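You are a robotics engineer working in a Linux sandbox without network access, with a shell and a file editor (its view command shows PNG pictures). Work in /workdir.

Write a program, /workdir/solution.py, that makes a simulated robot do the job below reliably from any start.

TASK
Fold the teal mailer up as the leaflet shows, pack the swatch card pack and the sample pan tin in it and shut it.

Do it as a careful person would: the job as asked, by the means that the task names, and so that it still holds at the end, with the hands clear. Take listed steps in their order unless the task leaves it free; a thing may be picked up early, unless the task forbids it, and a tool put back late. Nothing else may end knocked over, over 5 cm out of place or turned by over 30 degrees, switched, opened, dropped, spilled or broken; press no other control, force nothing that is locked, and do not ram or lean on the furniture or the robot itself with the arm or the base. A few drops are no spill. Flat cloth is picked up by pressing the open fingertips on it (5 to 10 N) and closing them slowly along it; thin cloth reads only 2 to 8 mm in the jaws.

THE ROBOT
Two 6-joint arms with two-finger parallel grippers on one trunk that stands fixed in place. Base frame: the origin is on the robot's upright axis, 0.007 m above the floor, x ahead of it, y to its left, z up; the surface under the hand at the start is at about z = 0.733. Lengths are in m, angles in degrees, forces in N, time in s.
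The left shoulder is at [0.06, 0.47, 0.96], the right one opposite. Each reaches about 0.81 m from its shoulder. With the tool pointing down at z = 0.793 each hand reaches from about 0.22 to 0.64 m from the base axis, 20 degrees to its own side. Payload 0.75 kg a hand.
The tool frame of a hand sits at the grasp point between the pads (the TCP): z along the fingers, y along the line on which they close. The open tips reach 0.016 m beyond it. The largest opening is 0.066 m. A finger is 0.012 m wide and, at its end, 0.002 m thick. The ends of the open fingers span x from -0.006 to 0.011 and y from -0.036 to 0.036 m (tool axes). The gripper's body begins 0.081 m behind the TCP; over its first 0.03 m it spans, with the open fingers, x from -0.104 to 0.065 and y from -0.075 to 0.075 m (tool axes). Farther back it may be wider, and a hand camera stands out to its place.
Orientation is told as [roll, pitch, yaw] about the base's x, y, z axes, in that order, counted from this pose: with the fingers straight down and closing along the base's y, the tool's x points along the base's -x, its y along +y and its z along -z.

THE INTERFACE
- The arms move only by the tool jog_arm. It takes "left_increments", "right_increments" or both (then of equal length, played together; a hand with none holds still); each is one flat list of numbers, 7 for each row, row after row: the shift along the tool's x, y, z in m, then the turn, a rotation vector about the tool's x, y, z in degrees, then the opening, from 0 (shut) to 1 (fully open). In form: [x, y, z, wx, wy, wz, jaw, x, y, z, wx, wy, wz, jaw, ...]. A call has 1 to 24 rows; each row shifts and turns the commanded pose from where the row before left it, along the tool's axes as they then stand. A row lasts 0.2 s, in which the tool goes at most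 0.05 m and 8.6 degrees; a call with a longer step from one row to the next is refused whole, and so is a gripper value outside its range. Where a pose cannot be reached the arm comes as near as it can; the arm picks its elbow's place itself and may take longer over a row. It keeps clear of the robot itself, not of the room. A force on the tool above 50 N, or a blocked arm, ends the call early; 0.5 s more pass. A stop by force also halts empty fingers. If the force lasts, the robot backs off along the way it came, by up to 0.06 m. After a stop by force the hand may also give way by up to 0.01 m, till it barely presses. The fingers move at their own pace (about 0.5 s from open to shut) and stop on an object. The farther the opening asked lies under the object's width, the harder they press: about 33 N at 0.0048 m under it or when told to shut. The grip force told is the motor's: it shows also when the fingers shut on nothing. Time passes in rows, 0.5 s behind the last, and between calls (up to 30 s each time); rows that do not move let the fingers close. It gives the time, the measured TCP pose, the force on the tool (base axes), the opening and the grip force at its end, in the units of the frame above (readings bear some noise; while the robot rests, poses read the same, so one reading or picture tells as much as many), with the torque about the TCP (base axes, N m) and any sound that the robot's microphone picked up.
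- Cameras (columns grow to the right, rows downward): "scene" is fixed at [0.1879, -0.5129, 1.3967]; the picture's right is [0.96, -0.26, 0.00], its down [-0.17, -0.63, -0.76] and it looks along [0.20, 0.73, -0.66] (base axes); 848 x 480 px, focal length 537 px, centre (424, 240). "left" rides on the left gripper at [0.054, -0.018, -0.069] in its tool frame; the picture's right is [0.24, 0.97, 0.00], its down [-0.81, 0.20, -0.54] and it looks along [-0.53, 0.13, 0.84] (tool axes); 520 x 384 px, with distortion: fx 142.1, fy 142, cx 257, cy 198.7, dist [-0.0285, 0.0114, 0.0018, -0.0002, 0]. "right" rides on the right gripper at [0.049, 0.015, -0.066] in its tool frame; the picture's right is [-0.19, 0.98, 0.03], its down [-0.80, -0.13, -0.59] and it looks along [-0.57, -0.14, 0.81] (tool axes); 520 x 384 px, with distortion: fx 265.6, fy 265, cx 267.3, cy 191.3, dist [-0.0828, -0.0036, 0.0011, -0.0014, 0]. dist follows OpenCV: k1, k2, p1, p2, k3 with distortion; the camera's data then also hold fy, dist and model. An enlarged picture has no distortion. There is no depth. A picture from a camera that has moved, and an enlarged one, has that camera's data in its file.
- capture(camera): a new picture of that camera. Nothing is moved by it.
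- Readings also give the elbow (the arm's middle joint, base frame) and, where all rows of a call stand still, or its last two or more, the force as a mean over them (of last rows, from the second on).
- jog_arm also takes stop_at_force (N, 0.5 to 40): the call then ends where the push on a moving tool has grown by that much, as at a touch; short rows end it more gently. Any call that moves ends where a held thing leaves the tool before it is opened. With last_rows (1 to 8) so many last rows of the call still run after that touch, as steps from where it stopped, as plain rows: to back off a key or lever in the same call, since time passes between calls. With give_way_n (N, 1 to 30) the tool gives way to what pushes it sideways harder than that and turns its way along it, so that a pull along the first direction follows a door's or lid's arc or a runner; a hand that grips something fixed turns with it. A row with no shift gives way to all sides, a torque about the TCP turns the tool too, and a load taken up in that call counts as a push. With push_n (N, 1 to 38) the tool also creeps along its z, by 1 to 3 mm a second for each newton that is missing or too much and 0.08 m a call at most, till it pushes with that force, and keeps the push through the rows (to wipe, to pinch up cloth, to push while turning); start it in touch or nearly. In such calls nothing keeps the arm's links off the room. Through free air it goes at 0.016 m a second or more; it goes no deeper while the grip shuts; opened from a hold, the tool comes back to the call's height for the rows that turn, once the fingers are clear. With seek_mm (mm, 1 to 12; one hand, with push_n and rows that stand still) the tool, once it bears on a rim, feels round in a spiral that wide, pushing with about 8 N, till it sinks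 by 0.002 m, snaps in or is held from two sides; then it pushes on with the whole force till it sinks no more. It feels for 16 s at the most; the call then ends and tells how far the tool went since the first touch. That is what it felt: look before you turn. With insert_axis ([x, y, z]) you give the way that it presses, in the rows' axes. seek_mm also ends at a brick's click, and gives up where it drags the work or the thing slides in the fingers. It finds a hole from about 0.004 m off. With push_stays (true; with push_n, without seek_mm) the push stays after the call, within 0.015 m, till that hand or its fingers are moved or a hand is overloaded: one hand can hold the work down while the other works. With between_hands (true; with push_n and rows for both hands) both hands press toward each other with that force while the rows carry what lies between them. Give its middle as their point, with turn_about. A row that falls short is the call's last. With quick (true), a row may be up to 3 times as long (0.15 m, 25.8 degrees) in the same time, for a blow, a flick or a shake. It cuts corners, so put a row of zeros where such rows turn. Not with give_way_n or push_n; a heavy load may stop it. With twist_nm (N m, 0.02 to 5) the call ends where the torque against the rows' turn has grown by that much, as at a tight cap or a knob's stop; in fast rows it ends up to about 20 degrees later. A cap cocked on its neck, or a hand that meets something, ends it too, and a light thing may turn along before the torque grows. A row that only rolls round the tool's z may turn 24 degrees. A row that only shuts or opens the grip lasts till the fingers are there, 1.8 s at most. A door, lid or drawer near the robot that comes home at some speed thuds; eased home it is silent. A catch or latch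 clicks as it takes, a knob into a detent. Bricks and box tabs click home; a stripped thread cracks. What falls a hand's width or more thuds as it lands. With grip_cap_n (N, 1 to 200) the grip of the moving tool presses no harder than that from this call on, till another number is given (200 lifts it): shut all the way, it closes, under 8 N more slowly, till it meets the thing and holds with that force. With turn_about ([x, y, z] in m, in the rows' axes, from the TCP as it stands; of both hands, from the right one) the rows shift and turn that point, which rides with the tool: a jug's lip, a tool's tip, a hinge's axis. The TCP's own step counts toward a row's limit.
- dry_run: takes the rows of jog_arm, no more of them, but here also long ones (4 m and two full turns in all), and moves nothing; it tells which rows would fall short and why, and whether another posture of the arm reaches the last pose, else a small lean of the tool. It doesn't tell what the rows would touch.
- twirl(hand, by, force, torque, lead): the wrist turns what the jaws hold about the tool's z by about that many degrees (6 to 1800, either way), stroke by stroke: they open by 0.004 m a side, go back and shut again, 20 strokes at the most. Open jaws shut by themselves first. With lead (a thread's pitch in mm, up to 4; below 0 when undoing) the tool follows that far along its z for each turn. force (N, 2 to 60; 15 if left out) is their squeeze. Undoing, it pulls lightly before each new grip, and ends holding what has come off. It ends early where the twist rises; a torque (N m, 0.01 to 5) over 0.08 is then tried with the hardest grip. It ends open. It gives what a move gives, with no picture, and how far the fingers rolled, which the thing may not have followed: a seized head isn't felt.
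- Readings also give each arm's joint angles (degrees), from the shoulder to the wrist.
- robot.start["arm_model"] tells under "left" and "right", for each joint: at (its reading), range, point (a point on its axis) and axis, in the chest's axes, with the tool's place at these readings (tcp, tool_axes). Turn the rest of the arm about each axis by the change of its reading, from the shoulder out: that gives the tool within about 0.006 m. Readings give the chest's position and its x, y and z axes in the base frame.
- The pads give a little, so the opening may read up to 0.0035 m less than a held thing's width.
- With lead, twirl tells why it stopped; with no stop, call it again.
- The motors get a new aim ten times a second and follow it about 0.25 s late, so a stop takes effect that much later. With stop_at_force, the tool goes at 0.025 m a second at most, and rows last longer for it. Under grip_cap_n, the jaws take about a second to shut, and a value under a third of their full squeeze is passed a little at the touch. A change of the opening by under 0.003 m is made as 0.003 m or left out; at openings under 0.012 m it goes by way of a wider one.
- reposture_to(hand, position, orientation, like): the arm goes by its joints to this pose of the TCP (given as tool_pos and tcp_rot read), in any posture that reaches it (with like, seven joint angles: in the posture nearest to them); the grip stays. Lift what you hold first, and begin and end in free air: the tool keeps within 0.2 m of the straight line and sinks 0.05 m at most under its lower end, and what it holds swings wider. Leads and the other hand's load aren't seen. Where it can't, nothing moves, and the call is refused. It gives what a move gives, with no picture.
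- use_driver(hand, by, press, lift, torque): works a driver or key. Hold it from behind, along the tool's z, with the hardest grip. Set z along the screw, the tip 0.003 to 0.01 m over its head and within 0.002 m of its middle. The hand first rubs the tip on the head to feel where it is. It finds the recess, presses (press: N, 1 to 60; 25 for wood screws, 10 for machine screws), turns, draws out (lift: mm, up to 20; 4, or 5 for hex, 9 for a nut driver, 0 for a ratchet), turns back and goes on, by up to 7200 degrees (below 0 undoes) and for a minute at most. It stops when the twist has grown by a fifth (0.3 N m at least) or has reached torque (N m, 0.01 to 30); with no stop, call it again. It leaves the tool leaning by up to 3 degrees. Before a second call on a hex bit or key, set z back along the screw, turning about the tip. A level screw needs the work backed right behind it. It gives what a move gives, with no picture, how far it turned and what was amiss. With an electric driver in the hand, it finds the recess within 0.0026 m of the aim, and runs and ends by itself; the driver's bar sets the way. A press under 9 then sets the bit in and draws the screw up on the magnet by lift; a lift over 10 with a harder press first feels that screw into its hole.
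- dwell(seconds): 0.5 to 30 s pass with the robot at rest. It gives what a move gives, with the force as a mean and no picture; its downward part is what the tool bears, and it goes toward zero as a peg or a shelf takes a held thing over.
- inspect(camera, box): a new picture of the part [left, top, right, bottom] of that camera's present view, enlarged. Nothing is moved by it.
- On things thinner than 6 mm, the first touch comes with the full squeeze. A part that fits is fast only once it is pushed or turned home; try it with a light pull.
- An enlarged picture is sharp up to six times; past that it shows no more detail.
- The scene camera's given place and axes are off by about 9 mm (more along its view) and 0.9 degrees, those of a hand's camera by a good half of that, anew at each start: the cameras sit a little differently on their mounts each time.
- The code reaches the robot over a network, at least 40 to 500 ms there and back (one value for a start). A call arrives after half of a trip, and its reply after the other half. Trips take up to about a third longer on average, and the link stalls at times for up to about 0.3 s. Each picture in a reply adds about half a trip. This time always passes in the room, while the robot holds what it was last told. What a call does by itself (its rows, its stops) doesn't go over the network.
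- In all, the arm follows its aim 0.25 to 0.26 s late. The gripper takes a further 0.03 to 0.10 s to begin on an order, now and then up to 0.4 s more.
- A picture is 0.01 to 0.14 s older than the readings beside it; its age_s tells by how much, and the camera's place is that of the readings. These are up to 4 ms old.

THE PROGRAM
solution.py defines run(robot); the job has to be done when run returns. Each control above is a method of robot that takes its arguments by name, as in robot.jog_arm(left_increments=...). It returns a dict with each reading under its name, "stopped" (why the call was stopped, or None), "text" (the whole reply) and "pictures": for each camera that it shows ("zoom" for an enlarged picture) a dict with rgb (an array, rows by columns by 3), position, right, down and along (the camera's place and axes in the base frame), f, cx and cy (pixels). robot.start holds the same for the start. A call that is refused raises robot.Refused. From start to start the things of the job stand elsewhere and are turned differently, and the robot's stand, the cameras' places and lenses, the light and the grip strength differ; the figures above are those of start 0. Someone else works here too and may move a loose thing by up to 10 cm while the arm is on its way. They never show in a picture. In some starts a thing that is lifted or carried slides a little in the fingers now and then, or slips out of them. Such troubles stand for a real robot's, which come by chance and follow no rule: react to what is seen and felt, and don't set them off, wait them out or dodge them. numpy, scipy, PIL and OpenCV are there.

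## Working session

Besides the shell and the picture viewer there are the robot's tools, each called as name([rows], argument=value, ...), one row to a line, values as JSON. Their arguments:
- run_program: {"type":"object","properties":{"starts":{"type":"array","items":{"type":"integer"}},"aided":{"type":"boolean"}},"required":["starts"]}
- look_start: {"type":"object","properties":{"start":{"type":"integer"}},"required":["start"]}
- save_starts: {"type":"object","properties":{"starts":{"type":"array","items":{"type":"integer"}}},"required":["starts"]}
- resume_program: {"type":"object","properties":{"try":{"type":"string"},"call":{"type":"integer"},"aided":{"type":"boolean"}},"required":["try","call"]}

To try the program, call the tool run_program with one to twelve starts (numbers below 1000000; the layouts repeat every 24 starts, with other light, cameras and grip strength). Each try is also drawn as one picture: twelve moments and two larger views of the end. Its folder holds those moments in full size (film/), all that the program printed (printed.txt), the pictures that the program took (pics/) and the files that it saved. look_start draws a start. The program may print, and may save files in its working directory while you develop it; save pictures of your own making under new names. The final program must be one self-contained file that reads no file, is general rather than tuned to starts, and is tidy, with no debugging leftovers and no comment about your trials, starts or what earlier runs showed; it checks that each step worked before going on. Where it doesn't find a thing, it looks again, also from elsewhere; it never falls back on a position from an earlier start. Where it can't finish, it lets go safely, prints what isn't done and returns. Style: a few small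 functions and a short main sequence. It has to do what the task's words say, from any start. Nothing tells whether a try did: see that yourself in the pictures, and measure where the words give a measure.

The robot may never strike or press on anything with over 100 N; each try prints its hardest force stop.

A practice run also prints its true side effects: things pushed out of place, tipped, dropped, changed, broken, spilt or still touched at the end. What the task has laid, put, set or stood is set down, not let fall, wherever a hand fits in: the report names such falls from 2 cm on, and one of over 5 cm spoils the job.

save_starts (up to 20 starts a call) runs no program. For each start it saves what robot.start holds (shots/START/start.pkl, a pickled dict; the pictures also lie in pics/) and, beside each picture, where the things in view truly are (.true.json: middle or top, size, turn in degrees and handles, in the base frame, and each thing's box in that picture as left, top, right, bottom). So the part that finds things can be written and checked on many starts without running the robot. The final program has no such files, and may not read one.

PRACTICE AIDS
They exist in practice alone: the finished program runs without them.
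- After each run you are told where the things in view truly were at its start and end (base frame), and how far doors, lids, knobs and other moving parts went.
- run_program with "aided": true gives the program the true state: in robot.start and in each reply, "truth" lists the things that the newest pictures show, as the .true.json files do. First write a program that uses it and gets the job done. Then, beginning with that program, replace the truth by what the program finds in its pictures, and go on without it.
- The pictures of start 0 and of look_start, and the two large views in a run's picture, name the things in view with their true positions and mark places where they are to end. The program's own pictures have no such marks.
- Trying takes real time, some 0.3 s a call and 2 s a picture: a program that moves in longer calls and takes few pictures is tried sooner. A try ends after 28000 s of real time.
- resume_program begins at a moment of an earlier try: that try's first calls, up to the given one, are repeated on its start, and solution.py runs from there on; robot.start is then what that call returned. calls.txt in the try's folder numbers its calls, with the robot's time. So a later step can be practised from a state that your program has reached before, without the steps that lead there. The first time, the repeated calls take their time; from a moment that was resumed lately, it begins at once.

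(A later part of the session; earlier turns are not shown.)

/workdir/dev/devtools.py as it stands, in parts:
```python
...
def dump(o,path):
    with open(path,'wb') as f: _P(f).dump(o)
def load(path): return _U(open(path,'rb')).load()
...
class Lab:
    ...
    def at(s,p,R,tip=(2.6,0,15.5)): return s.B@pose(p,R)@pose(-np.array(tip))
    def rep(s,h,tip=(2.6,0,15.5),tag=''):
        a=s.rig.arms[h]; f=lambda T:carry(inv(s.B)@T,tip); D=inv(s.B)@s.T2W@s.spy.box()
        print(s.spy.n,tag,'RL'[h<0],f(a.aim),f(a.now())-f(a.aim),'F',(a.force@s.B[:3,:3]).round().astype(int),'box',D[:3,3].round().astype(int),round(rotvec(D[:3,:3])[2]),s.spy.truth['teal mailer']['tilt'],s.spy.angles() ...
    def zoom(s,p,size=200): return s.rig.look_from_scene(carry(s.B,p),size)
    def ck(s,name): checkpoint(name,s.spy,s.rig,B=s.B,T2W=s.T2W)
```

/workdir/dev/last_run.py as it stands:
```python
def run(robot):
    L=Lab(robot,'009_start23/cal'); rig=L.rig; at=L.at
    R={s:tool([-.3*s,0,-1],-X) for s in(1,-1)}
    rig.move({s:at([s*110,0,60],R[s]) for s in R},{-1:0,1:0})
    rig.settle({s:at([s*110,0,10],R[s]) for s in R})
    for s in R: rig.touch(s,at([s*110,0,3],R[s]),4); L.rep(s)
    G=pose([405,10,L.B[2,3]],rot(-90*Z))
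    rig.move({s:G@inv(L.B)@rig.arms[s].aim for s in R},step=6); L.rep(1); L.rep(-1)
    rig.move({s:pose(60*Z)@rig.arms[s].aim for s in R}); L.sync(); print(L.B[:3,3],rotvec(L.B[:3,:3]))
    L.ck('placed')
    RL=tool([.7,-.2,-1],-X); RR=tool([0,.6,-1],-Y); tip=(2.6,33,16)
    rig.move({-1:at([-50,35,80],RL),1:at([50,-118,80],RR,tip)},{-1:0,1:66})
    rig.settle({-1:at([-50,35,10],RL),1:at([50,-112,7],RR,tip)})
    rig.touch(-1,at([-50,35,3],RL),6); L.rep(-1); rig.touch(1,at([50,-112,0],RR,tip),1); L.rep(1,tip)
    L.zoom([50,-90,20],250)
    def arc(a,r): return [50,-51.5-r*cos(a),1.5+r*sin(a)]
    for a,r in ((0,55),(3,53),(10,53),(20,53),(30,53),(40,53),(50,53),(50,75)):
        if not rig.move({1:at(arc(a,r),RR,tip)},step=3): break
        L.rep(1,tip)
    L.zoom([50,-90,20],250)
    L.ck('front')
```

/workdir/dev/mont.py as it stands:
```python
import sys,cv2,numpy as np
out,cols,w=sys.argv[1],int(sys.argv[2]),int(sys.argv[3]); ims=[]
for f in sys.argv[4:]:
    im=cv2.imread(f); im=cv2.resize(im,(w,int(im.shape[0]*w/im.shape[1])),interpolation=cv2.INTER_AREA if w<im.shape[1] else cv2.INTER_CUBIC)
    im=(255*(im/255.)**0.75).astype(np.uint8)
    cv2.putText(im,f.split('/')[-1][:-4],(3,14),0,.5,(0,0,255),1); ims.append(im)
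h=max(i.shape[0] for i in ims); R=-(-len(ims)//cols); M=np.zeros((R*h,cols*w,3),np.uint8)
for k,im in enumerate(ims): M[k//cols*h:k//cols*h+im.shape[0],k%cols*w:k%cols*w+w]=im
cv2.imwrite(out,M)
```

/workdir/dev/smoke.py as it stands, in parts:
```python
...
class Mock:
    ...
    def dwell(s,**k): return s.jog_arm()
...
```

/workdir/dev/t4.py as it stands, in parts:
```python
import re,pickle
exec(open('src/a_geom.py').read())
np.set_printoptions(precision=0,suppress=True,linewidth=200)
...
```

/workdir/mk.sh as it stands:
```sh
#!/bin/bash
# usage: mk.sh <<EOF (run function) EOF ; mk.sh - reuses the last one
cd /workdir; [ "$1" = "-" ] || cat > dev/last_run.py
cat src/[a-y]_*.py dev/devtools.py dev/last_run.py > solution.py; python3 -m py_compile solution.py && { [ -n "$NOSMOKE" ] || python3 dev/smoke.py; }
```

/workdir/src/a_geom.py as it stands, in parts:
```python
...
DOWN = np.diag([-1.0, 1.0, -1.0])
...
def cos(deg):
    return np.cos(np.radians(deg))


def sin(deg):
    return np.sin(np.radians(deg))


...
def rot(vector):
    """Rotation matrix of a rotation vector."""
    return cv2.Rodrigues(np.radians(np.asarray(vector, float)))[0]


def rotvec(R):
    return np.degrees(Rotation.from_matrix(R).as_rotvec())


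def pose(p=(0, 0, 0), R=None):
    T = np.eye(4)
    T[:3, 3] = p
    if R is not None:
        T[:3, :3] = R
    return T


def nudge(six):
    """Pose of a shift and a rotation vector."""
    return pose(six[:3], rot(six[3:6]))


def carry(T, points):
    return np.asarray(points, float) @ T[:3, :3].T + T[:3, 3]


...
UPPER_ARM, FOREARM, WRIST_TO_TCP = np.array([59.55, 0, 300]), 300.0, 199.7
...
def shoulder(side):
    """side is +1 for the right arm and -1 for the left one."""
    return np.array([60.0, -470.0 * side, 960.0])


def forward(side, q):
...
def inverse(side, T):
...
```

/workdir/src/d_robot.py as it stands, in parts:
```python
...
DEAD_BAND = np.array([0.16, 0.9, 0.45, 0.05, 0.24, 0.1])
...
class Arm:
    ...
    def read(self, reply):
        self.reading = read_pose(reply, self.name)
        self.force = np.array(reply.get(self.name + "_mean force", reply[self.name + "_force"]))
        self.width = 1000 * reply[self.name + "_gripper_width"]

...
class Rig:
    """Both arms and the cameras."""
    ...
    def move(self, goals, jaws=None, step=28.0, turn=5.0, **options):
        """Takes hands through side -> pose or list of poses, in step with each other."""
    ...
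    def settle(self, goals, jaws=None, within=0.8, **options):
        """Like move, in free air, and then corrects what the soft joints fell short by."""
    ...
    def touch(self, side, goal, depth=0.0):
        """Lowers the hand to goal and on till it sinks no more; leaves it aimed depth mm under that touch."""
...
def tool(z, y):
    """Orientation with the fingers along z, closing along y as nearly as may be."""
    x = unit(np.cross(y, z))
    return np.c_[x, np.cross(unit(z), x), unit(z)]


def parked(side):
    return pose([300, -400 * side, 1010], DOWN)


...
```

resume_program(try="009_start23", call=30, aided=true)

```text
start 23: the program ran to its end; ended at 123 s after 43 calls; force stops 0; side effects: none; picture: runs/018_start23/film.png
truly, at the start (base frame, m): teal mailer middle [0.37, 0.098, 0.749], turned -97.0 degrees; swatch card pack middle [0.332, -0.267, 0.756], turned 110.0 degrees; teal mailer inside top [0.374, 0.097, 0.751], turned -97.0 degrees; sample pan tin middle [0.589, 0.262, 0.758], turned -125.0 degrees; teal mailer right inner wall middle [0.349, -0.077, 0.749], turned to -0.0 degrees (shut 90.0, open 0.0); teal mailer right wall top middle [0.353, -0.046, 0.749], turned to -0.0 degrees (shut 90.0, open 0.0); teal mailer right outer wall middle [0.357, -0.014, 0.749], turned to -0.0 degrees (shut 90.0, open 0.0); teal mailer right front ear middle [0.279, 0.005, 0.749], turned to -0.0 degrees (shut 90.0, open 0.0); teal mailer right back ear middle [0.436, -0.013, 0.749], turned to 0.0 degrees (shut 90.0, open 0.0); teal mailer right lid wing middle [0.518, -0.013, 0.749], turned to 0.0 degrees (shut 90.0, open 0.0); teal mailer left front ear middle [0.303, 0.209, 0.749], turned to -0.0 degrees (shut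 90.0, open 0.0); teal mailer front wall middle [0.29, 0.107, 0.749], turned to -0.0 degrees (shut 90.0, open 0.0); teal mailer back wall middle [0.45, 0.088, 0.749], turned to -0.0 degrees (shut 90.0, open 0.0); teal mailer left outer wall middle [0.383, 0.21, 0.749], turned to -0.0 degrees (shut 90.0, open 0.0); teal mailer left wall top middle [0.387, 0.242, 0.749], turned to -0.0 degrees (shut 90.0, open 0.0); teal mailer left inner wall middle [0.391, 0.273, 0.749], turned to -0.0 degrees (shut 90.0, open 0.0)
truly, at the end (base frame, m): teal mailer middle [0.404, 0.03, 0.75], turned -91.0 degrees; swatch card pack middle [0.332, -0.267, 0.756], turned 110.0 degrees; teal mailer inside top [0.408, 0.03, 0.751], turned -91.0 degrees; sample pan tin middle [0.589, 0.262, 0.758], turned -125.0 degrees; teal mailer left back ear middle [0.484, 0.131, 0.75], turned to 0.1 degrees (shut 90.0, open 0.0); teal mailer back wall middle [0.484, 0.029, 0.75], turned to -0.3 degrees (shut 90.0, open 0.0); teal mailer left outer wall middle [0.405, 0.142, 0.75], turned to -0.1 degrees (shut 90.0, open 0.0); teal mailer front wall middle [0.324, 0.03, 0.75], turned to 0.1 degrees (shut 90.0, open 0.0); teal mailer left wall top middle [0.405, 0.175, 0.75], turned to 0.1 degrees (shut 90.0, open 0.0); teal mailer right front ear middle [0.324, -0.072, 0.75], turned to 0.1 degrees (shut 90.0, open 0.0); teal mailer left lid wing middle [0.564, 0.121, 0.75], turned to 0.0 degrees (shut 90.0, open 0.0); teal mailer left front ear middle [0.326, 0.133, 0.75], turned to 0.0 degrees (shut 90.0, open 0.0); teal mailer left inner wall middle [0.405, 0.206, 0.75], turned to -0.0 degrees (shut 90.0, open 0.0); teal mailer lid middle [0.563, 0.028, 0.75], turned to 0.3 degrees (shut 90.0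, open 0.0); teal mailer right outer wall middle [0.403, -0.083, 0.75], turned to -0.0 degrees (shut 90.0, open 0.0); teal mailer right wall top middle [0.402, -0.115, 0.75], turned to 0.1 degrees (shut 90.0, open 0.0)
truly, parts that move: teal mailer right inner wall turns from 90 (shut) to 0 (open) degrees: -0 at the start, -0 to -0 on the way, 0 at the end; teal mailer right wall top turns from 90 (shut) to 0 (open) degrees: -0 at the start, -0 to 0.1 on the way, 0.1 at the end; teal mailer right outer wall turns from 90 (shut) to 0 (open) degrees: -0 at the start, -0 to -0 on the way, -0 at the end; teal mailer right front ear turns from 90 (shut) to 0 (open) degrees: -0 at the start, -0 to 0.1 on the way, 0.1 at the end; teal mailer right back ear turns from 90 (shut) to 0 (open) degrees: 0 at the start, 0 to 0 on the way, 0 at the end; teal mailer right lid wing turns from 90 (shut) to 0 (open) degrees: 0 at the start, 0 to 0 on the way, 0 at the end; teal mailer left front ear turns from 90 (shut) to 0 (open) degrees: -0 at the start, -0 to -0 on the way, 0 at the end; teal mailer front wall turns from 90 (shut) to 0 (open) degrees: -0 at the start, -0 to 5.6 on the way, 0.1 at the end
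41  R [110.    0.    0.1] [-3.2  0.2  4.1] F [-6  2 -2] box [0 0 0] 0 0 
44  L [-110.     0.     0.4] [0.4 0.2 4. ] F [-2  0 11] box [0 0 0] 0 0 
45  R [192.8  57.1   0.1] [-4.2 -2.9  4.3] F [-8  4 -2] box [64 35  1] 3 0 
45  L [-25.7  31.5   0.4] [-6.1  4.   4. ] F [-13  -9   9] box [64 35  1] 3 0 
[398.1  29.3 747.6] [ -0.   -0.  -92.7]
CHECKPOINT placed call 47 t 87.3
57  L [-50.   35.   -0.6] [2.1 3.1 6.2] F [0 3 0] box [0 0 0] 0 0 
62  R [  50.  -112.     0.2] [-1.7 -0.6  1.1] F [-7  2 -4] box [0 0 0] 0 0 
64  R [  50.  -106.5    1.5] [-0.7 -4.3 -0. ] F [ 0 -3 -2] box [0 0 1] 0 0 
65  R [  50.  -104.4    4.3] [ 0.1 -4.9 -1.7] F [ 4 -4 -3] box [0 1 1] 0 0 
66  R [  50.  -103.7   10.7] [ 0.6 -4.6 -6.1] F [ 2 -3 -6] box [0 1 1] 0 1 back=1
67  R [  50.  -101.3   19.6] [ 1.2 -6.2 -6.8] F [ 3 -5 -6] box [0 2 4] 1 3 back=3 front=2
68  R [ 50.  -97.4  28. ] [ 1.6 -8.4 -8. ] F [ 1 -5 -6] box [0 3 6] 1 5 back=5 front=3
69  R [ 50.  -92.1  35.6] [  2.4 -10.6  -7.5] F [ 4 -6 -5] box [0 4 8] 1 8 back=8 front=4
70  R [ 50.  -85.6  42.1] [  2.3 -12.   -8.9] F [ 6 -8 -5] box [-1  7  9] 2 9 back=9 front=6
71  R [ 50.  -99.7  59. ] [ 0.8 -1.  -3.4] F [-8  4 -4] box [-1  7  1] 2 0 
CHECKPOINT front call 73 t 122.7
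```

```bash
cd /workdir && ./mk.sh <<'E'
def run(robot):
    L=Lab(robot,'018_start23/placed'); rig=L.rig; at=L.at
    RL=tool([.9,-.1,-1],-X); RR=tool([0,.6,-1],-Y); tip=(2.6,33,16)
    rig.move({-1:at([-45,-15,80],RL),1:at([55,-118,80],RR,tip)},{-1:0,1:66})
    rig.settle({-1:at([-45,-15,10],RL),1:at([55,-112,7],RR,tip)})
    rig.touch(-1,at([-45,-15,3],RL),6); L.rep(-1); rig.touch(1,at([55,-112,0],RR,tip),1); L.rep(1,tip)
    def arc(a,r): return [55,-51.5-r*cos(a),1.5+r*sin(a)]
    for a,r in ((0,55),(3,53),(10,53),(20,53),(30,53),(40,53),(50,53),(60,53),(50,75)):
        if not rig.move({1:at(arc(a,r),RR,tip)},step=3): break
        L.rep(1,tip)
    L.zoom([50,-90,20],250)
    RR=tool([-.3,.5,-1],-Y)
    rig.move({1:at([40,-120,60],RR)},{1:0})
    rig.move({1:at([40,-115,20],RR)})
    def arc(a,r): return [40,-51.5-r*cos(a),1.5+r*sin(a)]
    for a,r in ((50,45),(70,45),(30,45),(60,45),(90,45),(60,45),(40,45),(70,45),(90,48),(110,50),(90,50),(50,50),(90,50),(110,54),(130,56),(110,58),(90,54),(60,50)):
        if not rig.move({1:at(arc(a,r),RR)},step=4): break
        L.rep(1,tag=a)
    L.zoom([50,-90,20],250)
    L.spy.dwell(seconds=30); L.rep(1)
    L.ck('front')
E
```

```text
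smoke ok 38 []
```

resume_program(try="018_start23", call=47, aided=true)

```text
start 23: the program ran to its end; ended at 193 s after 46 calls; force stops 0; side effects: post box is still touched; picture: runs/019_start23/film.png
truly, at the start (base frame, m): teal mailer middle [0.37, 0.098, 0.749], turned -97.0 degrees; swatch card pack middle [0.332, -0.267, 0.756], turned 110.0 degrees; teal mailer inside top [0.374, 0.097, 0.751], turned -97.0 degrees; sample pan tin middle [0.589, 0.262, 0.758], turned -125.0 degrees; teal mailer right inner wall middle [0.349, -0.077, 0.749], turned to -0.0 degrees (shut 90.0, open 0.0); teal mailer right wall top middle [0.353, -0.046, 0.749], turned to -0.0 degrees (shut 90.0, open 0.0); teal mailer right outer wall middle [0.357, -0.014, 0.749], turned to -0.0 degrees (shut 90.0, open 0.0); teal mailer right front ear middle [0.279, 0.005, 0.749], turned to -0.0 degrees (shut 90.0, open 0.0); teal mailer right back ear middle [0.436, -0.013, 0.749], turned to 0.0 degrees (shut 90.0, open 0.0); teal mailer right lid wing middle [0.518, -0.013, 0.749], turned to 0.0 degrees (shut 90.0, open 0.0); teal mailer left front ear middle [0.303, 0.209, 0.749], turned to -0.0 degrees (shut 90.0, open 0.0); teal mailer front wall middle [0.29, 0.107, 0.749], turned to -0.0 degrees (shut 90.0, open 0.0); teal mailer back wall middle [0.45, 0.088, 0.749], turned to -0.0 degrees (shut 90.0, open 0.0); teal mailer left outer wall middle [0.383, 0.21, 0.749], turned to -0.0 degrees (shut 90.0, open 0.0); teal mailer left wall top middle [0.387, 0.242, 0.749], turned to -0.0 degrees (shut 90.0, open 0.0); teal mailer left inner wall middle [0.391, 0.273, 0.749], turned to -0.0 degrees (shut 90.0, open 0.0)
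truly, at the end (base frame, m): teal mailer middle [0.398, 0.028, 0.749], turned -93.0 degrees; swatch card pack middle [0.332, -0.267, 0.756], turned 110.0 degrees; teal mailer inside top [0.402, 0.028, 0.751], turned -93.0 degrees; sample pan tin middle [0.589, 0.262, 0.758], turned -125.0 degrees; teal mailer left outer wall middle [0.404, 0.14, 0.75], turned to 0.0 degrees (shut 90.0, open 0.0); teal mailer front wall middle [0.318, 0.032, 0.75], turned to 0.1 degrees (shut 90.0, open 0.0); teal mailer right front ear middle [0.314, -0.07, 0.75], turned to 0.0 degrees (shut 90.0, open 0.0); teal mailer left front ear middle [0.325, 0.134, 0.75], turned to 0.0 degrees (shut 90.0, open 0.0); teal mailer left wall top middle [0.406, 0.173, 0.75], turned to 0.1 degrees (shut 90.0, open 0.0); teal mailer left back ear middle [0.483, 0.126, 0.75], turned to 0.1 degrees (shut 90.0, open 0.0); teal mailer back wall middle [0.479, 0.024, 0.75], turned to 0.0 degrees (shut 90.0, open 0.0); teal mailer left inner wall middle [0.408, 0.204, 0.75], turned to 0.0 degrees (shut 90.0, open 0.0); teal mailer right outer wall middle [0.392, -0.084, 0.749], turned to -0.0 degrees (shut 90.0, open 0.0); teal mailer right wall top middle [0.391, -0.117, 0.75], turned to 0.1 degrees (shut 90.0, open 0.0); teal mailer right inner wall middle [0.389, -0.148, 0.75], turned to 0.0 degrees (shut 90.0, open 0.0); teal mailer left lid wing middle [0.563, 0.112, 0.75], turned to 0.0 degrees (shut 90.0, open 0.0)
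truly, parts that move: teal mailer right inner wall turns from 90 (shut) to 0 (open) degrees: -0 at the start, -0 to -0 on the way, 0 at the end; teal mailer right wall top turns from 90 (shut) to 0 (open) degrees: -0 at the start, -0 to 0.1 on the way, 0.1 at the end; teal mailer right outer wall turns from 90 (shut) to 0 (open) degrees: -0 at the start, -0 to -0 on the way, -0 at the end; teal mailer right front ear turns from 90 (shut) to 0 (open) degrees: -0 at the start, -0 to -0 on the way, 0 at the end; teal mailer right back ear turns from 90 (shut) to 0 (open) degrees: 0 at the start, 0 to 0 on the way, 0 at the end; teal mailer right lid wing turns from 90 (shut) to 0 (open) degrees: 0 at the start, 0 to 0 on the way, 0 at the end; teal mailer left front ear turns from 90 (shut) to 0 (open) degrees: -0 at the start, -0 to -0 on the way, 0 at the end; teal mailer front wall turns from 90 (shut) to 0 (open) degrees: -0 at the start, -0 to 0.1 on the way, 0.1 at the end
55  L [-45.  -15.   -1.4] [0.6 1.7 5.9] F [-10  -9  13] box [0 0 0] 0 0 
60  R [  55.  -112.     0.1] [-3.2  0.1  1.1] F [-9  3 -4] box [0 0 0] 0 0 
61  R [  55.  -106.5    1.5] [-2.3 -4.2 -0.3] F [-2 -2 -2] box [0 0 0] 0 0 
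62  R [  55.  -104.4    4.3] [-1.1 -4.6 -2. ] F [ 0 -4 -4] box [1 1 0] 0 0 
63  R [  55.  -103.7   10.7] [ 1.  -0.7 -3.2] F [ 1  0 -6] box [1 1 0] 0 0 
64  R [  55.  -101.3   19.6] [-0.4  0.1 -1.1] F [-5  2 -4] box [1 1 0] 0 0 
65  R [ 55.  -97.4  28. ] [ 0.4 -0.6 -2.6] F [ 0  0 -4] box [1 1 0] 0 0 
66  R [ 55.  -92.1  35.6] [ 0.4 -1.5 -2.9] F [ 1  0 -5] box [1 1 0] 0 0 
67  R [ 55.  -85.6  42.1] [ 0.7 -1.4 -2.4] F [ 0  0 -5] box [1 1 0] 0 0 
68  R [ 55.  -78.   47.4] [ 0.7 -1.8 -3.1] F [ 1 -1 -5] box [1 1 0] 0 0 
69  R [ 55.  -99.7  59. ] [ 1.3 -1.1 -3.4] F [-9  4 -4] box [1 1 0] 0 0 
73 50 R [ 40.  -80.4  36. ] [-1.3  0.6  2.8] F [ 2 -1 -4] box [1 1 0] 0 0 
74 70 R [ 40.  -66.9  43.8] [ 0.1  0.3 -0.1] F [ 1 -1 -5] box [1 1 0] 0 0 
75 30 R [ 40.  -90.5  24. ] [-1.7  0.6  3.1] F [-1 -1  3] box [1 1 0] 0 0 
76 60 R [ 40.  -74.   40.5] [ 0.5 -0.  -1.9] F [ 0 -1 -5] box [1 1 0] 0 0 
77 90 R [ 40.  -51.5  46.5] [-0.7  0.5  1.5] F [ 8 -3  2] box [1 1 0] 0 0 
78 60 R [ 40.  -74.   40.5] [-0.1  0.  -1.2] F [-10   4  -5] box [1 1 0] 0 0 
79 40 R [ 40.  -86.   30.4] [-1.5  1.4  3.6] F [-3  1  2] box [1 1 0] 0 0 
80 70 R [ 40.  -66.9  43.8] [ 1.1 -0.4 -2.5] F [ 1  0 -5] box [1 1 0] 0 0 
81 90 R [ 40.  -51.5  49.5] [ 1.5 -0.  -2.2] F [ 3 -2 -1] box [1 1 0] 0 0 
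82 110 R [ 40.  -34.4  48.5] [-2.   0.4  3. ] F [ 7 -4  1] box [1 1 0] 0 0 
83 90 R [ 40.  -51.5  51.5] [ 0.3 -0.6 -2.5] F [-9  4 -4] box [1 1 0] 0 0 
84 50 R [ 40.  -83.6  39.8] [-0.3  0.4 -0.1] F [-9  3 -3] box [1 1 0] 0 0 
85 90 R [ 40.  -51.5  51.5] [ 1.2 -0.6 -1.3] F [ 6 -1 -1] box [1 1 0] 0 0 
86 110 R [ 40.  -33.   52.2] [-1.2  0.6  4.5] F [ 7 -4  1] box [1 1 0] 0 0 
87 130 R [ 40.  -15.5  44.4] [-0.6  0.5  4.4] F [ 7 -4  3] box [1 1 0] 0 0 
88 110 R [ 40.  -31.7  56. ] [ 1.1 -0.3 -1.8] F [-9  4 -4] box [1 1 0] 0 0 
89 90 R [ 40.  -51.5  55.5] [ 1.   0.2 -2.2] F [-8  4 -4] box [1 1 0] 0 0 
90 60 R [ 40.  -76.5  44.8] [ 0.2 -1.1 -1.6] F [-5  2 -3] box [1 1 0] 0 0 
92  R [ 40.  -76.5  44.8] [ 0.2 -1.1 -1.6] F [-5  2 -3] box [1 1 0] 0 0 
CHECKPOINT front call 93 t 193.1
```

```bash
cd /workdir && ls runs/018_start23/pics | tail -8 && python3 dev/mont.py view/m.png 2 800 $(ls runs/018_start23/pics/*zoom*.png | tail -2)
```

```text
080_zoom.json
080_zoom.png
091_zoom.json
091_zoom.png
```

View /workdir/view/m.png

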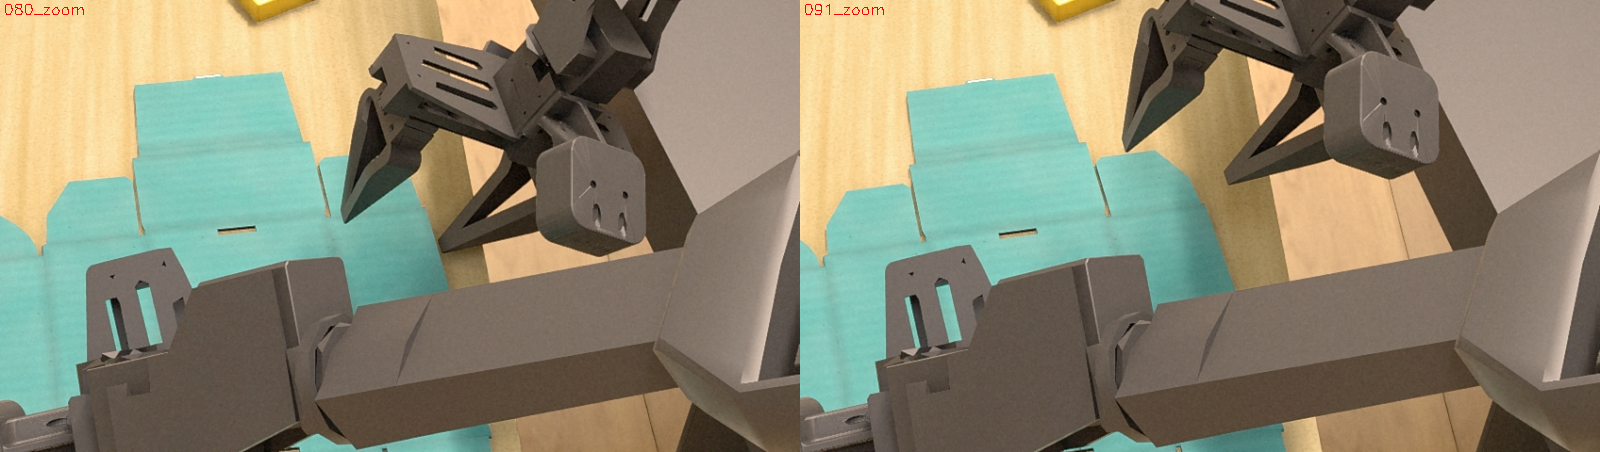

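```bash
cd /workdir && ./mk.sh <<'E'
def run(robot):
    rig=Rig(robot); rng=np.random.default_rng(2); log=[]
    for a in rig.arms.values(): a.command=a.aim=pose(a.reading[:3,3],DOWN)
    DEAD_BAND[:]=0
    for a in rig.arms.values(): a.bias=np.zeros(6)
    rig.move({s:parked(s) for s in (1,-1)})
    for s in (1,-1):
        a=rig.arms[s]
        for k in range(14):
            while True:
                T=pose([rng.uniform(290,460),-s*rng.uniform(-30,380),rng.uniform(810,860)],rot(s*rng.uniform(0,45)*X)@rot(rng.uniform(-15,15)*Y)@rot(s*rng.uniform(-10,100)*Z)@DOWN)
                q=inverse(s,T)
                if q[1]<62 and q[2]>25 and abs(q[5])<160 and abs(q[3])<120: break
            for j in range(6):
                G=T if j==0 else T@nudge(np.r_[rng.normal(0,10,3),rng.normal(0,2,3)])
                q0=inverse(s,a.reading); st=28 if j==0 else rng.choice([3,10,28])
                ok=rig.move({s:[G,G,G]},step=st)
                log.append((s,st,ok,q0,inverse(s,a.command),inverse(s,a.reading),a.way.copy(),a.force,np.array(rig.reply[a.name+'_moment'])))
        rig.move({s:parked(s)})
    pickle.dump(log,open('fr.pkl','wb'))
E
```

```text
smoke ok 171 []
```

run_program(starts=[23,4])

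```text
start 23: the program ran to its end; ended at 388 s after 171 calls; force stops 0; side effects: none; picture: runs/020_start23/film.png
truly, at the start (base frame, m): teal mailer middle [0.37, 0.098, 0.749], turned -97.0 degrees; swatch card pack middle [0.332, -0.267, 0.756], turned 110.0 degrees; teal mailer inside top [0.374, 0.097, 0.751], turned -97.0 degrees; sample pan tin middle [0.589, 0.262, 0.758], turned -125.0 degrees; teal mailer right inner wall middle [0.349, -0.077, 0.749], turned to -0.0 degrees (shut 90.0, open 0.0); teal mailer right wall top middle [0.353, -0.046, 0.749], turned to -0.0 degrees (shut 90.0, open 0.0); teal mailer right outer wall middle [0.357, -0.014, 0.749], turned to -0.0 degrees (shut 90.0, open 0.0); teal mailer right front ear middle [0.279, 0.005, 0.749], turned to -0.0 degrees (shut 90.0, open 0.0); teal mailer right back ear middle [0.436, -0.013, 0.749], turned to 0.0 degrees (shut 90.0, open 0.0); teal mailer right lid wing middle [0.518, -0.013, 0.749], turned to 0.0 degrees (shut 90.0, open 0.0); teal mailer left front ear middle [0.303, 0.209, 0.749], turned to -0.0 degrees (shut 90.0, open 0.0); teal mailer front wall middle [0.29, 0.107, 0.749], turned to -0.0 degrees (shut 90.0, open 0.0); teal mailer back wall middle [0.45, 0.088, 0.749], turned to -0.0 degrees (shut 90.0, open 0.0); teal mailer left outer wall middle [0.383, 0.21, 0.749], turned to -0.0 degrees (shut 90.0, open 0.0); teal mailer left wall top middle [0.387, 0.242, 0.749], turned to -0.0 degrees (shut 90.0, open 0.0); teal mailer left inner wall middle [0.391, 0.273, 0.749], turned to -0.0 degrees (shut 90.0, open 0.0)
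truly, at the end (base frame, m): teal mailer middle [0.37, 0.098, 0.749], turned -97.0 degrees; swatch card pack middle [0.332, -0.267, 0.756], turned 110.0 degrees; teal mailer inside top [0.374, 0.097, 0.751], turned -97.0 degrees; sample pan tin middle [0.589, 0.262, 0.758], turned -125.0 degrees; teal mailer left inner wall middle [0.391, 0.273, 0.75], turned to -0.0 degrees (shut 90.0, open 0.0); teal mailer left wall top middle [0.387, 0.242, 0.75], turned to -0.0 degrees (shut 90.0, open 0.0); teal mailer left front ear middle [0.303, 0.209, 0.75], turned to 0.0 degrees (shut 90.0, open 0.0); teal mailer left outer wall middle [0.383, 0.21, 0.75], turned to 0.0 degrees (shut 90.0, open 0.0); teal mailer left back ear middle [0.46, 0.19, 0.75], turned to 0.0 degrees (shut 90.0, open 0.0); teal mailer front wall middle [0.29, 0.107, 0.749], turned to -0.0 degrees (shut 90.0, open 0.0); teal mailer right inner wall middle [0.349, -0.077, 0.749], turned to -0.0 degrees (shut 90.0, open 0.0); teal mailer left lid wing middle [0.54, 0.171, 0.749], turned to 0.0 degrees (shut 90.0, open 0.0); teal mailer back wall middle [0.45, 0.088, 0.749], turned to -0.0 degrees (shut 90.0, open 0.0); teal mailer right wall top middle [0.353, -0.046, 0.749], turned to -0.0 degrees (shut 90.0, open 0.0)
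truly, parts that move: teal mailer right inner wall turns from 90 (shut) to 0 (open) degrees: -0 at the start, -0 to -0 on the way, -0 at the end; teal mailer right wall top turns from 90 (shut) to 0 (open) degrees: -0 at the start, -0 to -0 on the way, -0 at the end; teal mailer right outer wall turns from 90 (shut) to 0 (open) degrees: -0 at the start, -0 to -0 on the way, 0 at the end; teal mailer right front ear turns from 90 (shut) to 0 (open) degrees: -0 at the start, -0 to -0 on the way, -0 at the end; teal mailer right back ear turns from 90 (shut) to 0 (open) degrees: 0 at the start, 0 to 0 on the way, -0 at the end; teal mailer right lid wing turns from 90 (shut) to 0 (open) degrees: 0 at the start, 0 to 0 on the way, 0 at the end; teal mailer left front ear turns from 90 (shut) to 0 (open) degrees: -0 at the start, -0 to -0 on the way, 0 at the end; teal mailer front wall turns from 90 (shut) to 0 (open) degrees: -0 at the start, -0 to -0 on the way, -0 at the end

start 4: the program ran to its end; ended at 347 s after 171 calls; force stops 0; side effects: none; picture: runs/020_start4/film.png
truly, at the start (base frame, m): teal mailer middle [0.317, -0.022, 0.744], turned -102.0 degrees; swatch card pack middle [0.321, -0.299, 0.751], turned 167.0 degrees; teal mailer inside top [0.32, -0.023, 0.746], turned -102.0 degrees; sample pan tin middle [0.419, 0.239, 0.753], turned 152.0 degrees; teal mailer right back ear middle [0.373, -0.138, 0.744], turned to 0.0 degrees (shut 90.0, open 0.0); teal mailer right lid wing middle [0.454, -0.146, 0.744], turned to 0.0 degrees (shut 90.0, open 0.0); teal mailer right wall top middle [0.287, -0.164, 0.744], turned to -0.0 degrees (shut 90.0, open 0.0); teal mailer right outer wall middle [0.294, -0.132,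 0.744], turned to -0.0 degrees (shut 90.0, open 0.0); teal mailer right inner wall middle [0.281, -0.195, 0.744], turned to -0.0 degrees (shut 90.0, open 0.0); teal mailer back wall middle [0.395, -0.039, 0.744], turned to -0.0 degrees (shut 90.0, open 0.0); teal mailer left wall top middle [0.346, 0.12, 0.744], turned to -0.0 degrees (shut 90.0, open 0.0); teal mailer left outer wall middle [0.339, 0.088, 0.744], turned to -0.0 degrees (shut 90.0, open 0.0); teal mailer left inner wall middle [0.352, 0.151, 0.744], turned to -0.0 degrees (shut 90.0, open 0.0); teal mailer lid middle [0.473, -0.054, 0.744], turned to -0.0 degrees (shut 90.0, open 0.0); teal mailer left front ear middle [0.26, 0.094, 0.744], turned to -0.0 degrees (shut 90.0, open 0.0); teal mailer left back ear middle [0.415, 0.062, 0.744], turned to 0.0 degrees (shut 90.0, open 0.0)
truly, at the end (base frame, m): teal mailer middle [0.317, -0.022, 0.744], turned -102.0 degrees; swatch card pack middle [0.321, -0.299, 0.751], turned 167.0 degrees; teal mailer inside top [0.32, -0.023, 0.746], turned -102.0 degrees; sample pan tin middle [0.419, 0.239, 0.753], turned 152.0 degrees; teal mailer right inner wall middle [0.281, -0.195, 0.744], turned to -0.0 degrees (shut 90.0, open 0.0); teal mailer right wall top middle [0.287, -0.164, 0.744], turned to -0.0 degrees (shut 90.0, open 0.0); teal mailer left inner wall middle [0.352, 0.151, 0.744], turned to -0.0 degrees (shut 90.0, open 0.0); teal mailer right outer wall middle [0.294, -0.132, 0.744], turned to -0.0 degrees (shut 90.0, open 0.0); teal mailer right back ear middle [0.373, -0.138, 0.744], turned to 0.0 degrees (shut 90.0, open 0.0); teal mailer left wall top middle [0.346, 0.12, 0.744], turned to -0.0 degrees (shut 90.0, open 0.0); teal mailer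 right lid wing middle [0.454, -0.146, 0.744], turned to 0.0 degrees (shut 90.0, open 0.0); teal mailer right front ear middle [0.218, -0.106, 0.744], turned to -0.0 degrees (shut 90.0, open 0.0); teal mailer left front ear middle [0.26, 0.094, 0.744], turned to -0.0 degrees (shut 90.0, open 0.0); teal mailer left outer wall middle [0.339, 0.088, 0.744], turned to -0.0 degrees (shut 90.0, open 0.0); teal mailer left back ear middle [0.415, 0.062, 0.744], turned to 0.0 degrees (shut 90.0, open 0.0)
truly, parts that move: teal mailer right back ear turns from 90 (shut) to 0 (open) degrees: 0 at the start, 0 to 0 on the way, 0 at the end; teal mailer right lid wing turns from 90 (shut) to 0 (open) degrees: 0 at the start, 0 to 0 on the way, 0 at the end; teal mailer right wall top turns from 90 (shut) to 0 (open) degrees: -0 at the start, -0 to -0 on the way, -0 at the end; teal mailer right outer wall turns from 90 (shut) to 0 (open) degrees: -0 at the start, -0 to -0 on the way, -0 at the end; teal mailer right inner wall turns from 90 (shut) to 0 (open) degrees: -0 at the start, -0 to -0 on the way, -0 at the end; teal mailer back wall turns from 90 (shut) to 0 (open) degrees: -0 at the start, -0 to -0 on the way, -0 at the end; teal mailer left wall top turns from 90 (shut) to 0 (open) degrees: -0 at the start, -0 to -0 on the way, -0 at the end; teal mailer left outer wall turns from 90 (shut) to 0 (open) degrees: -0 at the start, -0 to -0 on the way, -0 at the end
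```

```bash
cd /workdir && cat > dev/t5.py <<'E'
import pickle
exec(open('src/a_geom.py').read())
np.set_printoptions(precision=2,suppress=True,linewidth=200)
img=np.full((4*220,6*270,3),255,np.uint8); r=0
for run in('020_start23','020_start4'):
  log=pickle.load(open(f'runs/{run}/fr.pkl','rb'))
  for s in(1,-1):
    D=[l for l in log if l[0]==s and l[2]]
    q0,qc,q=[np.array([l[k] for l in D]) for k in(3,4,5)]
    for j in range(6):
        e=(qc-q)[:,j]; d=(q-q0)[:,j]; x=q[:,1] if j!=2 else q[:,1]+q[:,2]
        sc=[150,50,100,300,200,300][j]
        cv2.line(img,(j*270,r*220+110),(j*270+260,r*220+110),(0,0,0)); cv2.putText(img,f'j{j} top={100/sc:.2f} x {x.min():.0f}..{x.max():.0f}',(j*270,r*220+12),0,.4,(0,0,0))
        for a,b,c,l in zip(x,e,d,D):
            cv2.circle(img,(int(j*270+10+240*(a-x.min())/np.ptp(x)),int(r*220+110-b*sc)),2 if abs(c)<3 else 4,(0,0,255) if c>.15 else (255,0,0) if c<-.15 else (0,180,0),1)
    r+=1
cv2.imwrite('view/m.png',img)
E
python3 dev/t5.py
```

```text
(no output)
```

View /workdir/view/m.png

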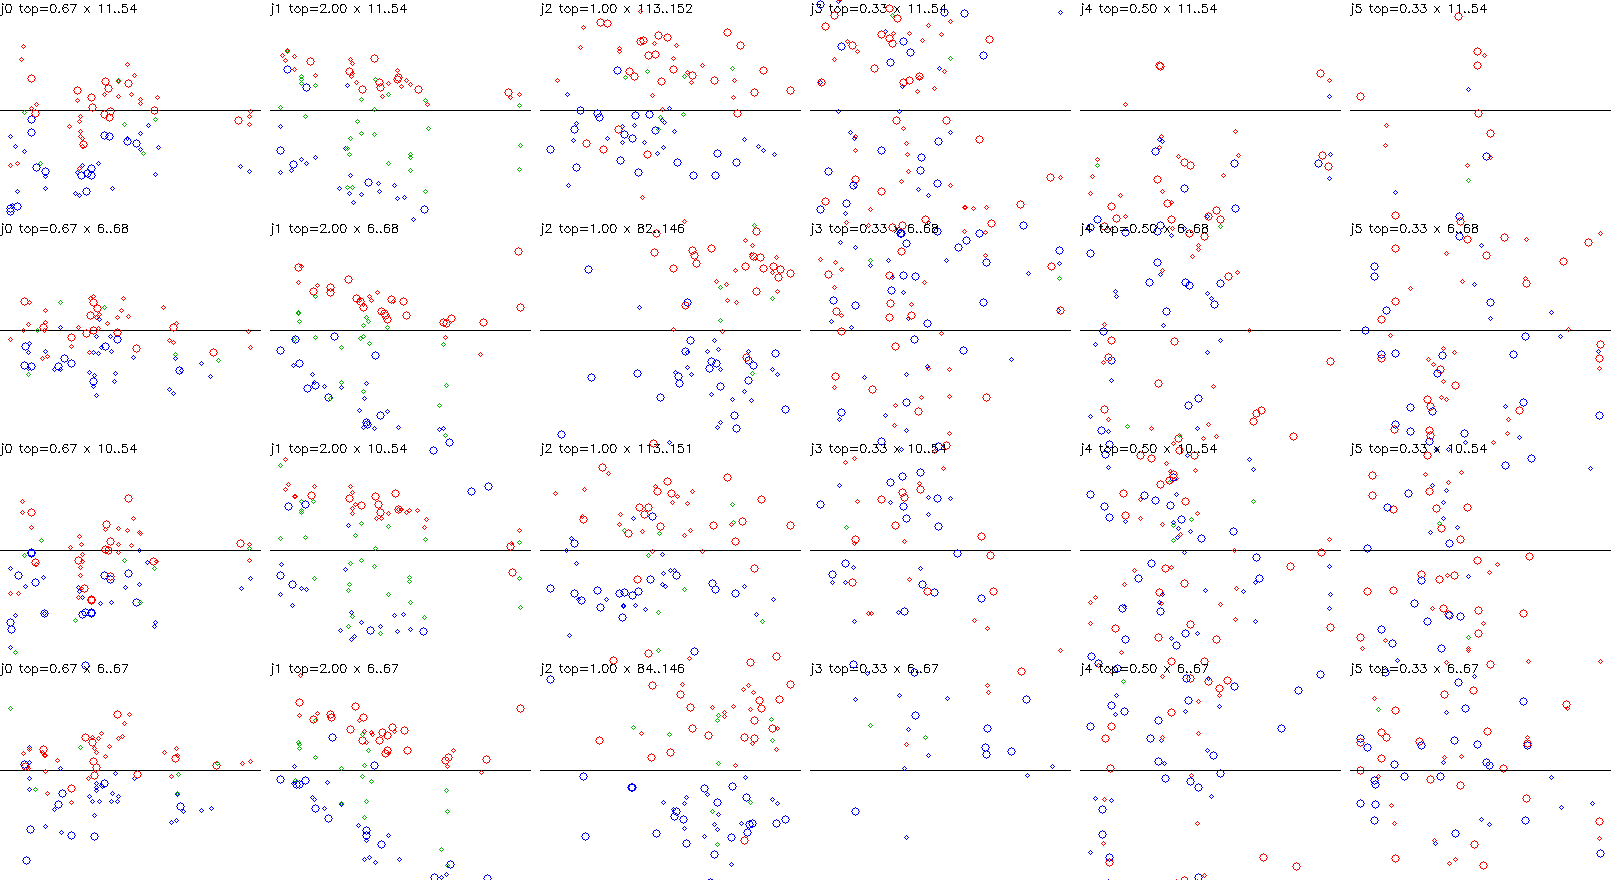

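```bash
cd /workdir && cat > dev/t5.py <<'E'
import pickle
exec(open('src/a_geom.py').read())
np.set_printoptions(precision=2,suppress=True,linewidth=200)
log=pickle.load(open(f'runs/020_start23/fr.pkl','rb'))
for l in [l for l in log if l[0]==1][:40]:
    C,R=forward(1,l[4]),forward(1,l[5])
    print(l[1],int(l[2]),l[5].round(),(l[4]-l[5]),rotvec(R[:3,:3]@C[:3,:3].T),l[6].round())
E
python3 dev/t5.py | cut -c1-150 | head -26
```

```text
28 1 [ 52.  29.  89.   6.  61. -21.] [-0.05  0.54 -0.    0.11 -0.88 -0.42] [-0.32  0.19 -0.24] [ 1.  1. -1.  1.  1. -1.]
28 1 [ 53.  30.  87.   6.  64. -21.] [ 0.09  0.53 -0.13  0.28 -0.7  -0.23] [-0.39  0.02 -0.13] [ 1.  1. -1.  1.  1.  1.]
10 1 [ 53.  30.  88.   5.  60. -20.] [ 0.2  -1.06  0.82 -0.38 -1.44  0.4 ] [-1.09  1.29  0.14] [ 1. -1.  1. -1. -1.  1.]
28 1 [ 53.  30.  87.   5.  62. -21.] [ 0.19  0.3  -0.13 -0.29 -0.68  0.07] [-0.24  0.52 -0.2 ] [ 1.  1. -1. -1.  1. -1.]
28 1 [ 48.  29.  89.   8.  65. -25.] [-0.17 -1.64  0.63  0.11 -0.62 -0.35] [-1.29  1.06 -0.05] [-1. -1.  1.  1.  1. -1.]
10 1 [ 52.  28.  93.   6.  59. -19.] [ 0.15 -1.48  0.88 -0.27 -1.48  0.31] [-1.45  1.48  0.15] [ 1. -0.  1. -1. -1.  1.]
28 1 [   3.   12.  130.   52.   50. -102.] [-0.64  0.8   0.77  0.63 -0.55 -1.46] [ 0.02 -0.36  0.24] [-1.  1.  1.  1.  1. -1.]
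28 1 [   3.   16.  128.   50.   52. -100.] [-0.36  0.98 -0.3  -0.07 -0.43 -0.75] [ 0.28  0.06 -0.11] [ 1.  1. -1. -1.  1.  1.]
3 1 [  6.  14. 128.  51.  49. -93.] [ 0.21 -0.99  0.42  0.51 -1.35 -0.83] [0.33 1.95 0.17] [ 1. -1.  1.  1. -1.  1.]
28 1 [   3.   15.  128.   53.   50. -104.] [-0.07  0.53  0.3   0.48 -0.6  -0.81] [0.12 0.03 0.09] [-1.  1.  1.  1.  1. -1.]
10 1 [ -0.  15. 125.  45.  58. -99.] [-0.15  0.68 -0.65  0.21 -0.48 -0.7 ] [ 0.06  0.73 -0.02] [-1.  1. -1. -1.  1.  1.]
28 1 [   1.   14.  129.   56.   51. -108.] [ 0.01  0.61  0.65  1.04 -1.25 -1.73] [0.27 0.55 0.12] [ 1.  0.  1.  1. -1. -1.]
28 1 [ 30.  32.  94.  21.  60. -59.] [ 0.18  0.66 -0.29 -0.1  -0.53 -0.01] [ 0.1   0.21 -0.1 ] [ 1.  1. -1. -1.  1.  1.]
10 1 [ 29.  34.  91.  21.  64. -57.] [-0.26  0.51 -0.25  0.17 -0.55 -0.16] [-0.19  0.24  0.37] [-1.  1. -1.  1.  1.  1.]
10 1 [ 28.  34.  94.  22.  62. -62.] [-0.15 -0.95  0.7   0.3  -1.15 -0.64] [-0.76  1.33  0.07] [-1. -1.  1.  1. -1. -1.]
28 1 [ 28.  34.  92.  24.  62. -62.] [ 0.07 -0.89 -0.16  0.4  -0.58 -0.69] [-1.08  1.5  -0.29] [ 1. -1. -1.  1.  1. -1.]
28 1 [ 31.  34.  99.  23.  54. -58.] [ 0.04 -1.21  0.41 -0.08 -0.87 -0.08] [-0.59  1.53  0.08] [ 1. -1.  1. -1. -1.  1.]
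3 1 [ 31.  31.  97.  24.  58. -58.] [-0.1  -1.51 -0.32  0.07 -0.63 -0.58] [-1.26  2.29 -0.2 ] [-1. -1. -1.  1.  1. -1.]
28 1 [ 27.  32.  93.  15.  55. -14.] [-0.21  0.8  -0.51 -0.25 -0.92  0.2 ] [0.04 0.64 0.45] [-1.  1. -1. -1. -0.  1.]
3 1 [ 27.  33.  93.  17.  53. -16.] [ 0.1   0.47  0.33  0.25 -0.94 -0.45] [-0.12  0.18 -0.18] [ 1.  1.  1.  1. -1. -1.]
10 1 [ 27.  36.  85.  12.  61. -14.] [-0.1   0.41 -0.08 -0.46 -0.83  0.45] [0.25 0.58 0.45] [-1.  1. -1. -1.  1.  1.]
10 1 [ 30.  33.  93.  14.  53. -13.] [ 0.23 -1.75  0.38  0.13 -0.97  0.18] [-1.11  1.98  0.21] [ 1. -1.  1.  1. -1.  1.]
10 1 [ 26.  34.  91.  18.  57. -19.] [-0.22  0.58 -0.32 -0.03 -0.5  -0.15] [-0.01  0.28  0.18] [-1.  1. -1.  1.  1. -1.]
3 1 [ 28.  32.  92.  14.  55. -13.] [ 0.3  -1.77  0.62 -0.4  -1.21  0.15] [-0.65  2.26 -0.13] [ 1. -1.  1. -1. -1.  1.]
28 1 [ 30.  13. 118.   7.  37.  -7.] [ 0.42 -1.09  0.29 -0.64 -1.11  0.65] [-0.59  1.81 -0.1 ] [ 1. -1.  1. -1. -1.  1.]
3 1 [ 28.  13. 114.  13.  41. -15.] [-0.28  1.07 -0.62  0.31 -0.58 -0.56] [-0.14  0.16  0.04] [-1.  1. -1.  1.  1. -1.]
```

```bash
cd /workdir && cat > dev/t5.py <<'E'
import pickle
exec(open('src/a_geom.py').read())
np.set_printoptions(precision=2,suppress=True,linewidth=200)
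def chain(side,q):
    R0=rot(side*q[0]*Z); R=R0@rot(q[1]*Y); sh=shoulder(side); el=sh+R@UPPER_ARM
    R=R@rot((q[2]-90)*Y); wr=el+R[:,0]*FOREARM; R3=R@rot(side*q[3]*X); T=forward(side,q)
    return [(sh,side*Z),(sh,R0[:,1]),(el,R0[:,1]),(wr,side*R[:,0]),(wr,R3[:,1]),(wr,side*T[:3,2])],T,el,wr
for j in range(6):
 for run in('020_start23','020_start4'):
  log=pickle.load(open(f'runs/{run}/fr.pkl','rb'))
  for s in(1,-1):
    A=[];b=[]
    for i,l in enumerate(log):
        if l[0]!=s or not l[2]: continue
        d=(l[5]-l[3])[j]
        if abs(d)<.4 or np.sign(d)!=l[6][j]: continue
        ax,T,el,wr=chain(s,l[5]); p,a=ax[j]
        tq=lambda c: np.cross(c-p,-Z)@a/100
        g=tq(carry(T,[-30,0,-100]))
        A.append([1,np.sign(d)]+([g,np.sign(d)*abs(g)] if j else [])); b.append((l[4]-l[5])[j])
    A=np.array(A);b=np.array(b); x=np.linalg.lstsq(A,b,rcond=None)[0]
    k=[1,2] if j else [1]; y=np.linalg.lstsq(A[:,k],b,rcond=None)[0]
    print(j,run[4:],s,len(b),x,'rms %.2f'%np.std(A@x-b),'|',y,'%.2f'%np.sqrt(np.mean((A[:,k]@y-b)**2)),'g',A[:,min(2,j+1)].min().round(1),A[:,min(2,j+1)].max().round(1))
E
python3 dev/t5.py
```

```text
0 start23 1 65 [-0.19  0.19] rms 0.17 | [0.19] 0.25 g -1.0 1.0
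0 start23 -1 59 [-0.09  0.12] rms 0.12 | [0.13] 0.15 g -1.0 1.0
0 start4 1 65 [-0.17  0.15] rms 0.18 | [0.15] 0.24 g -1.0 1.0
0 start4 -1 61 [-0.06  0.15] rms 0.13 | [0.15] 0.15 g -1.0 1.0
1 start23 1 43 [ 1.78  0.27 -0.49  0.19] rms 0.17 | [ 1.05 -0.09] 0.31 g 3.1 6.0
1 start23 -1 50 [ 1.6   0.17 -0.45  0.21] rms 0.29 | [ 1.13 -0.12] 0.48 g 2.9 6.3
1 start4 1 42 [ 2.25  0.61 -0.54  0.12] rms 0.17 | [ 1.07 -0.04] 0.36 g 3.1 6.0
1 start4 -1 49 [ 1.52 -0.41 -0.36  0.32] rms 0.52 | [ 1.07 -0.04] 0.69 g 2.8 6.3
2 start23 1 70 [-0.31  0.36  0.15  0.01] rms 0.26 | [0.37 0.04] 0.26 g 1.9 3.3
2 start23 -1 66 [ 0.23  0.04 -0.04  0.23] rms 0.49 | [0.67 0.03] 0.50 g 1.8 3.4
2 start4 1 68 [-0.59  0.52  0.23 -0.04] rms 0.26 | [0.4  0.02] 0.27 g 1.8 3.3
2 start4 -1 66 [ 1.17  0.03 -0.45  0.23] rms 0.94 | [ 0.68 -0.04] 0.97 g 1.8 3.4
3 start23 1 48 [ 0.77  0.16  0.75 -0.  ] rms 0.64 | [ 0.16 -1.61] 0.72 g -0.5 -0.0
3 start23 -1 53 [0.98 0.19 0.01 0.13] rms 0.90 | [ 0.16 -2.9 ] 1.07 g -0.5 0.1
3 start4 1 48 [1.39 0.05 1.52 0.19] rms 0.71 | [ 0.11 -2.7 ] 0.95 g -0.5 -0.0
3 start4 -1 54 [ 0.99  0.24 -0.39 -0.12] rms 0.97 | [ 0.16 -3.31] 1.13 g -0.5 0.1
4 start23 1 66 [-0.57  0.16 -0.45  0.17] rms 0.34 | [ 0.17 -1.25] 0.63 g -0.5 0.5
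4 start23 -1 56 [-0.77  0.16 -0.25  0.42] rms 0.38 | [ 0.15 -1.38] 0.73 g -0.6 0.6
4 start4 1 69 [-0.55  0.12 -0.49  0.15] rms 0.37 | [ 0.14 -1.32] 0.63 g -0.5 0.5
4 start4 -1 54 [-0.8   0.09 -0.1   0.5 ] rms 0.61 | [ 0.09 -1.24] 0.90 g -0.6 0.6
5 start23 1 56 [-0.39  0.26 -5.74 -0.16] rms 0.67 | [ 0.23 -8.99] 0.70 g 0.0 0.2
5 start23 -1 53 [-0.64  0.22 -3.5   0.7 ] rms 0.94 | [ 0.18 -8.48] 1.07 g -0.1 0.2
5 start4 1 55 [-0.54  0.21 -7.17 -0.95] rms 0.76 | [  0.09 -11.59] 0.80 g 0.0 0.2
5 start4 -1 54 [-0.76  0.33 -2.58  1.36] rms 1.07 | [ 0.33 -8.75] 1.23 g -0.1 0.2
```

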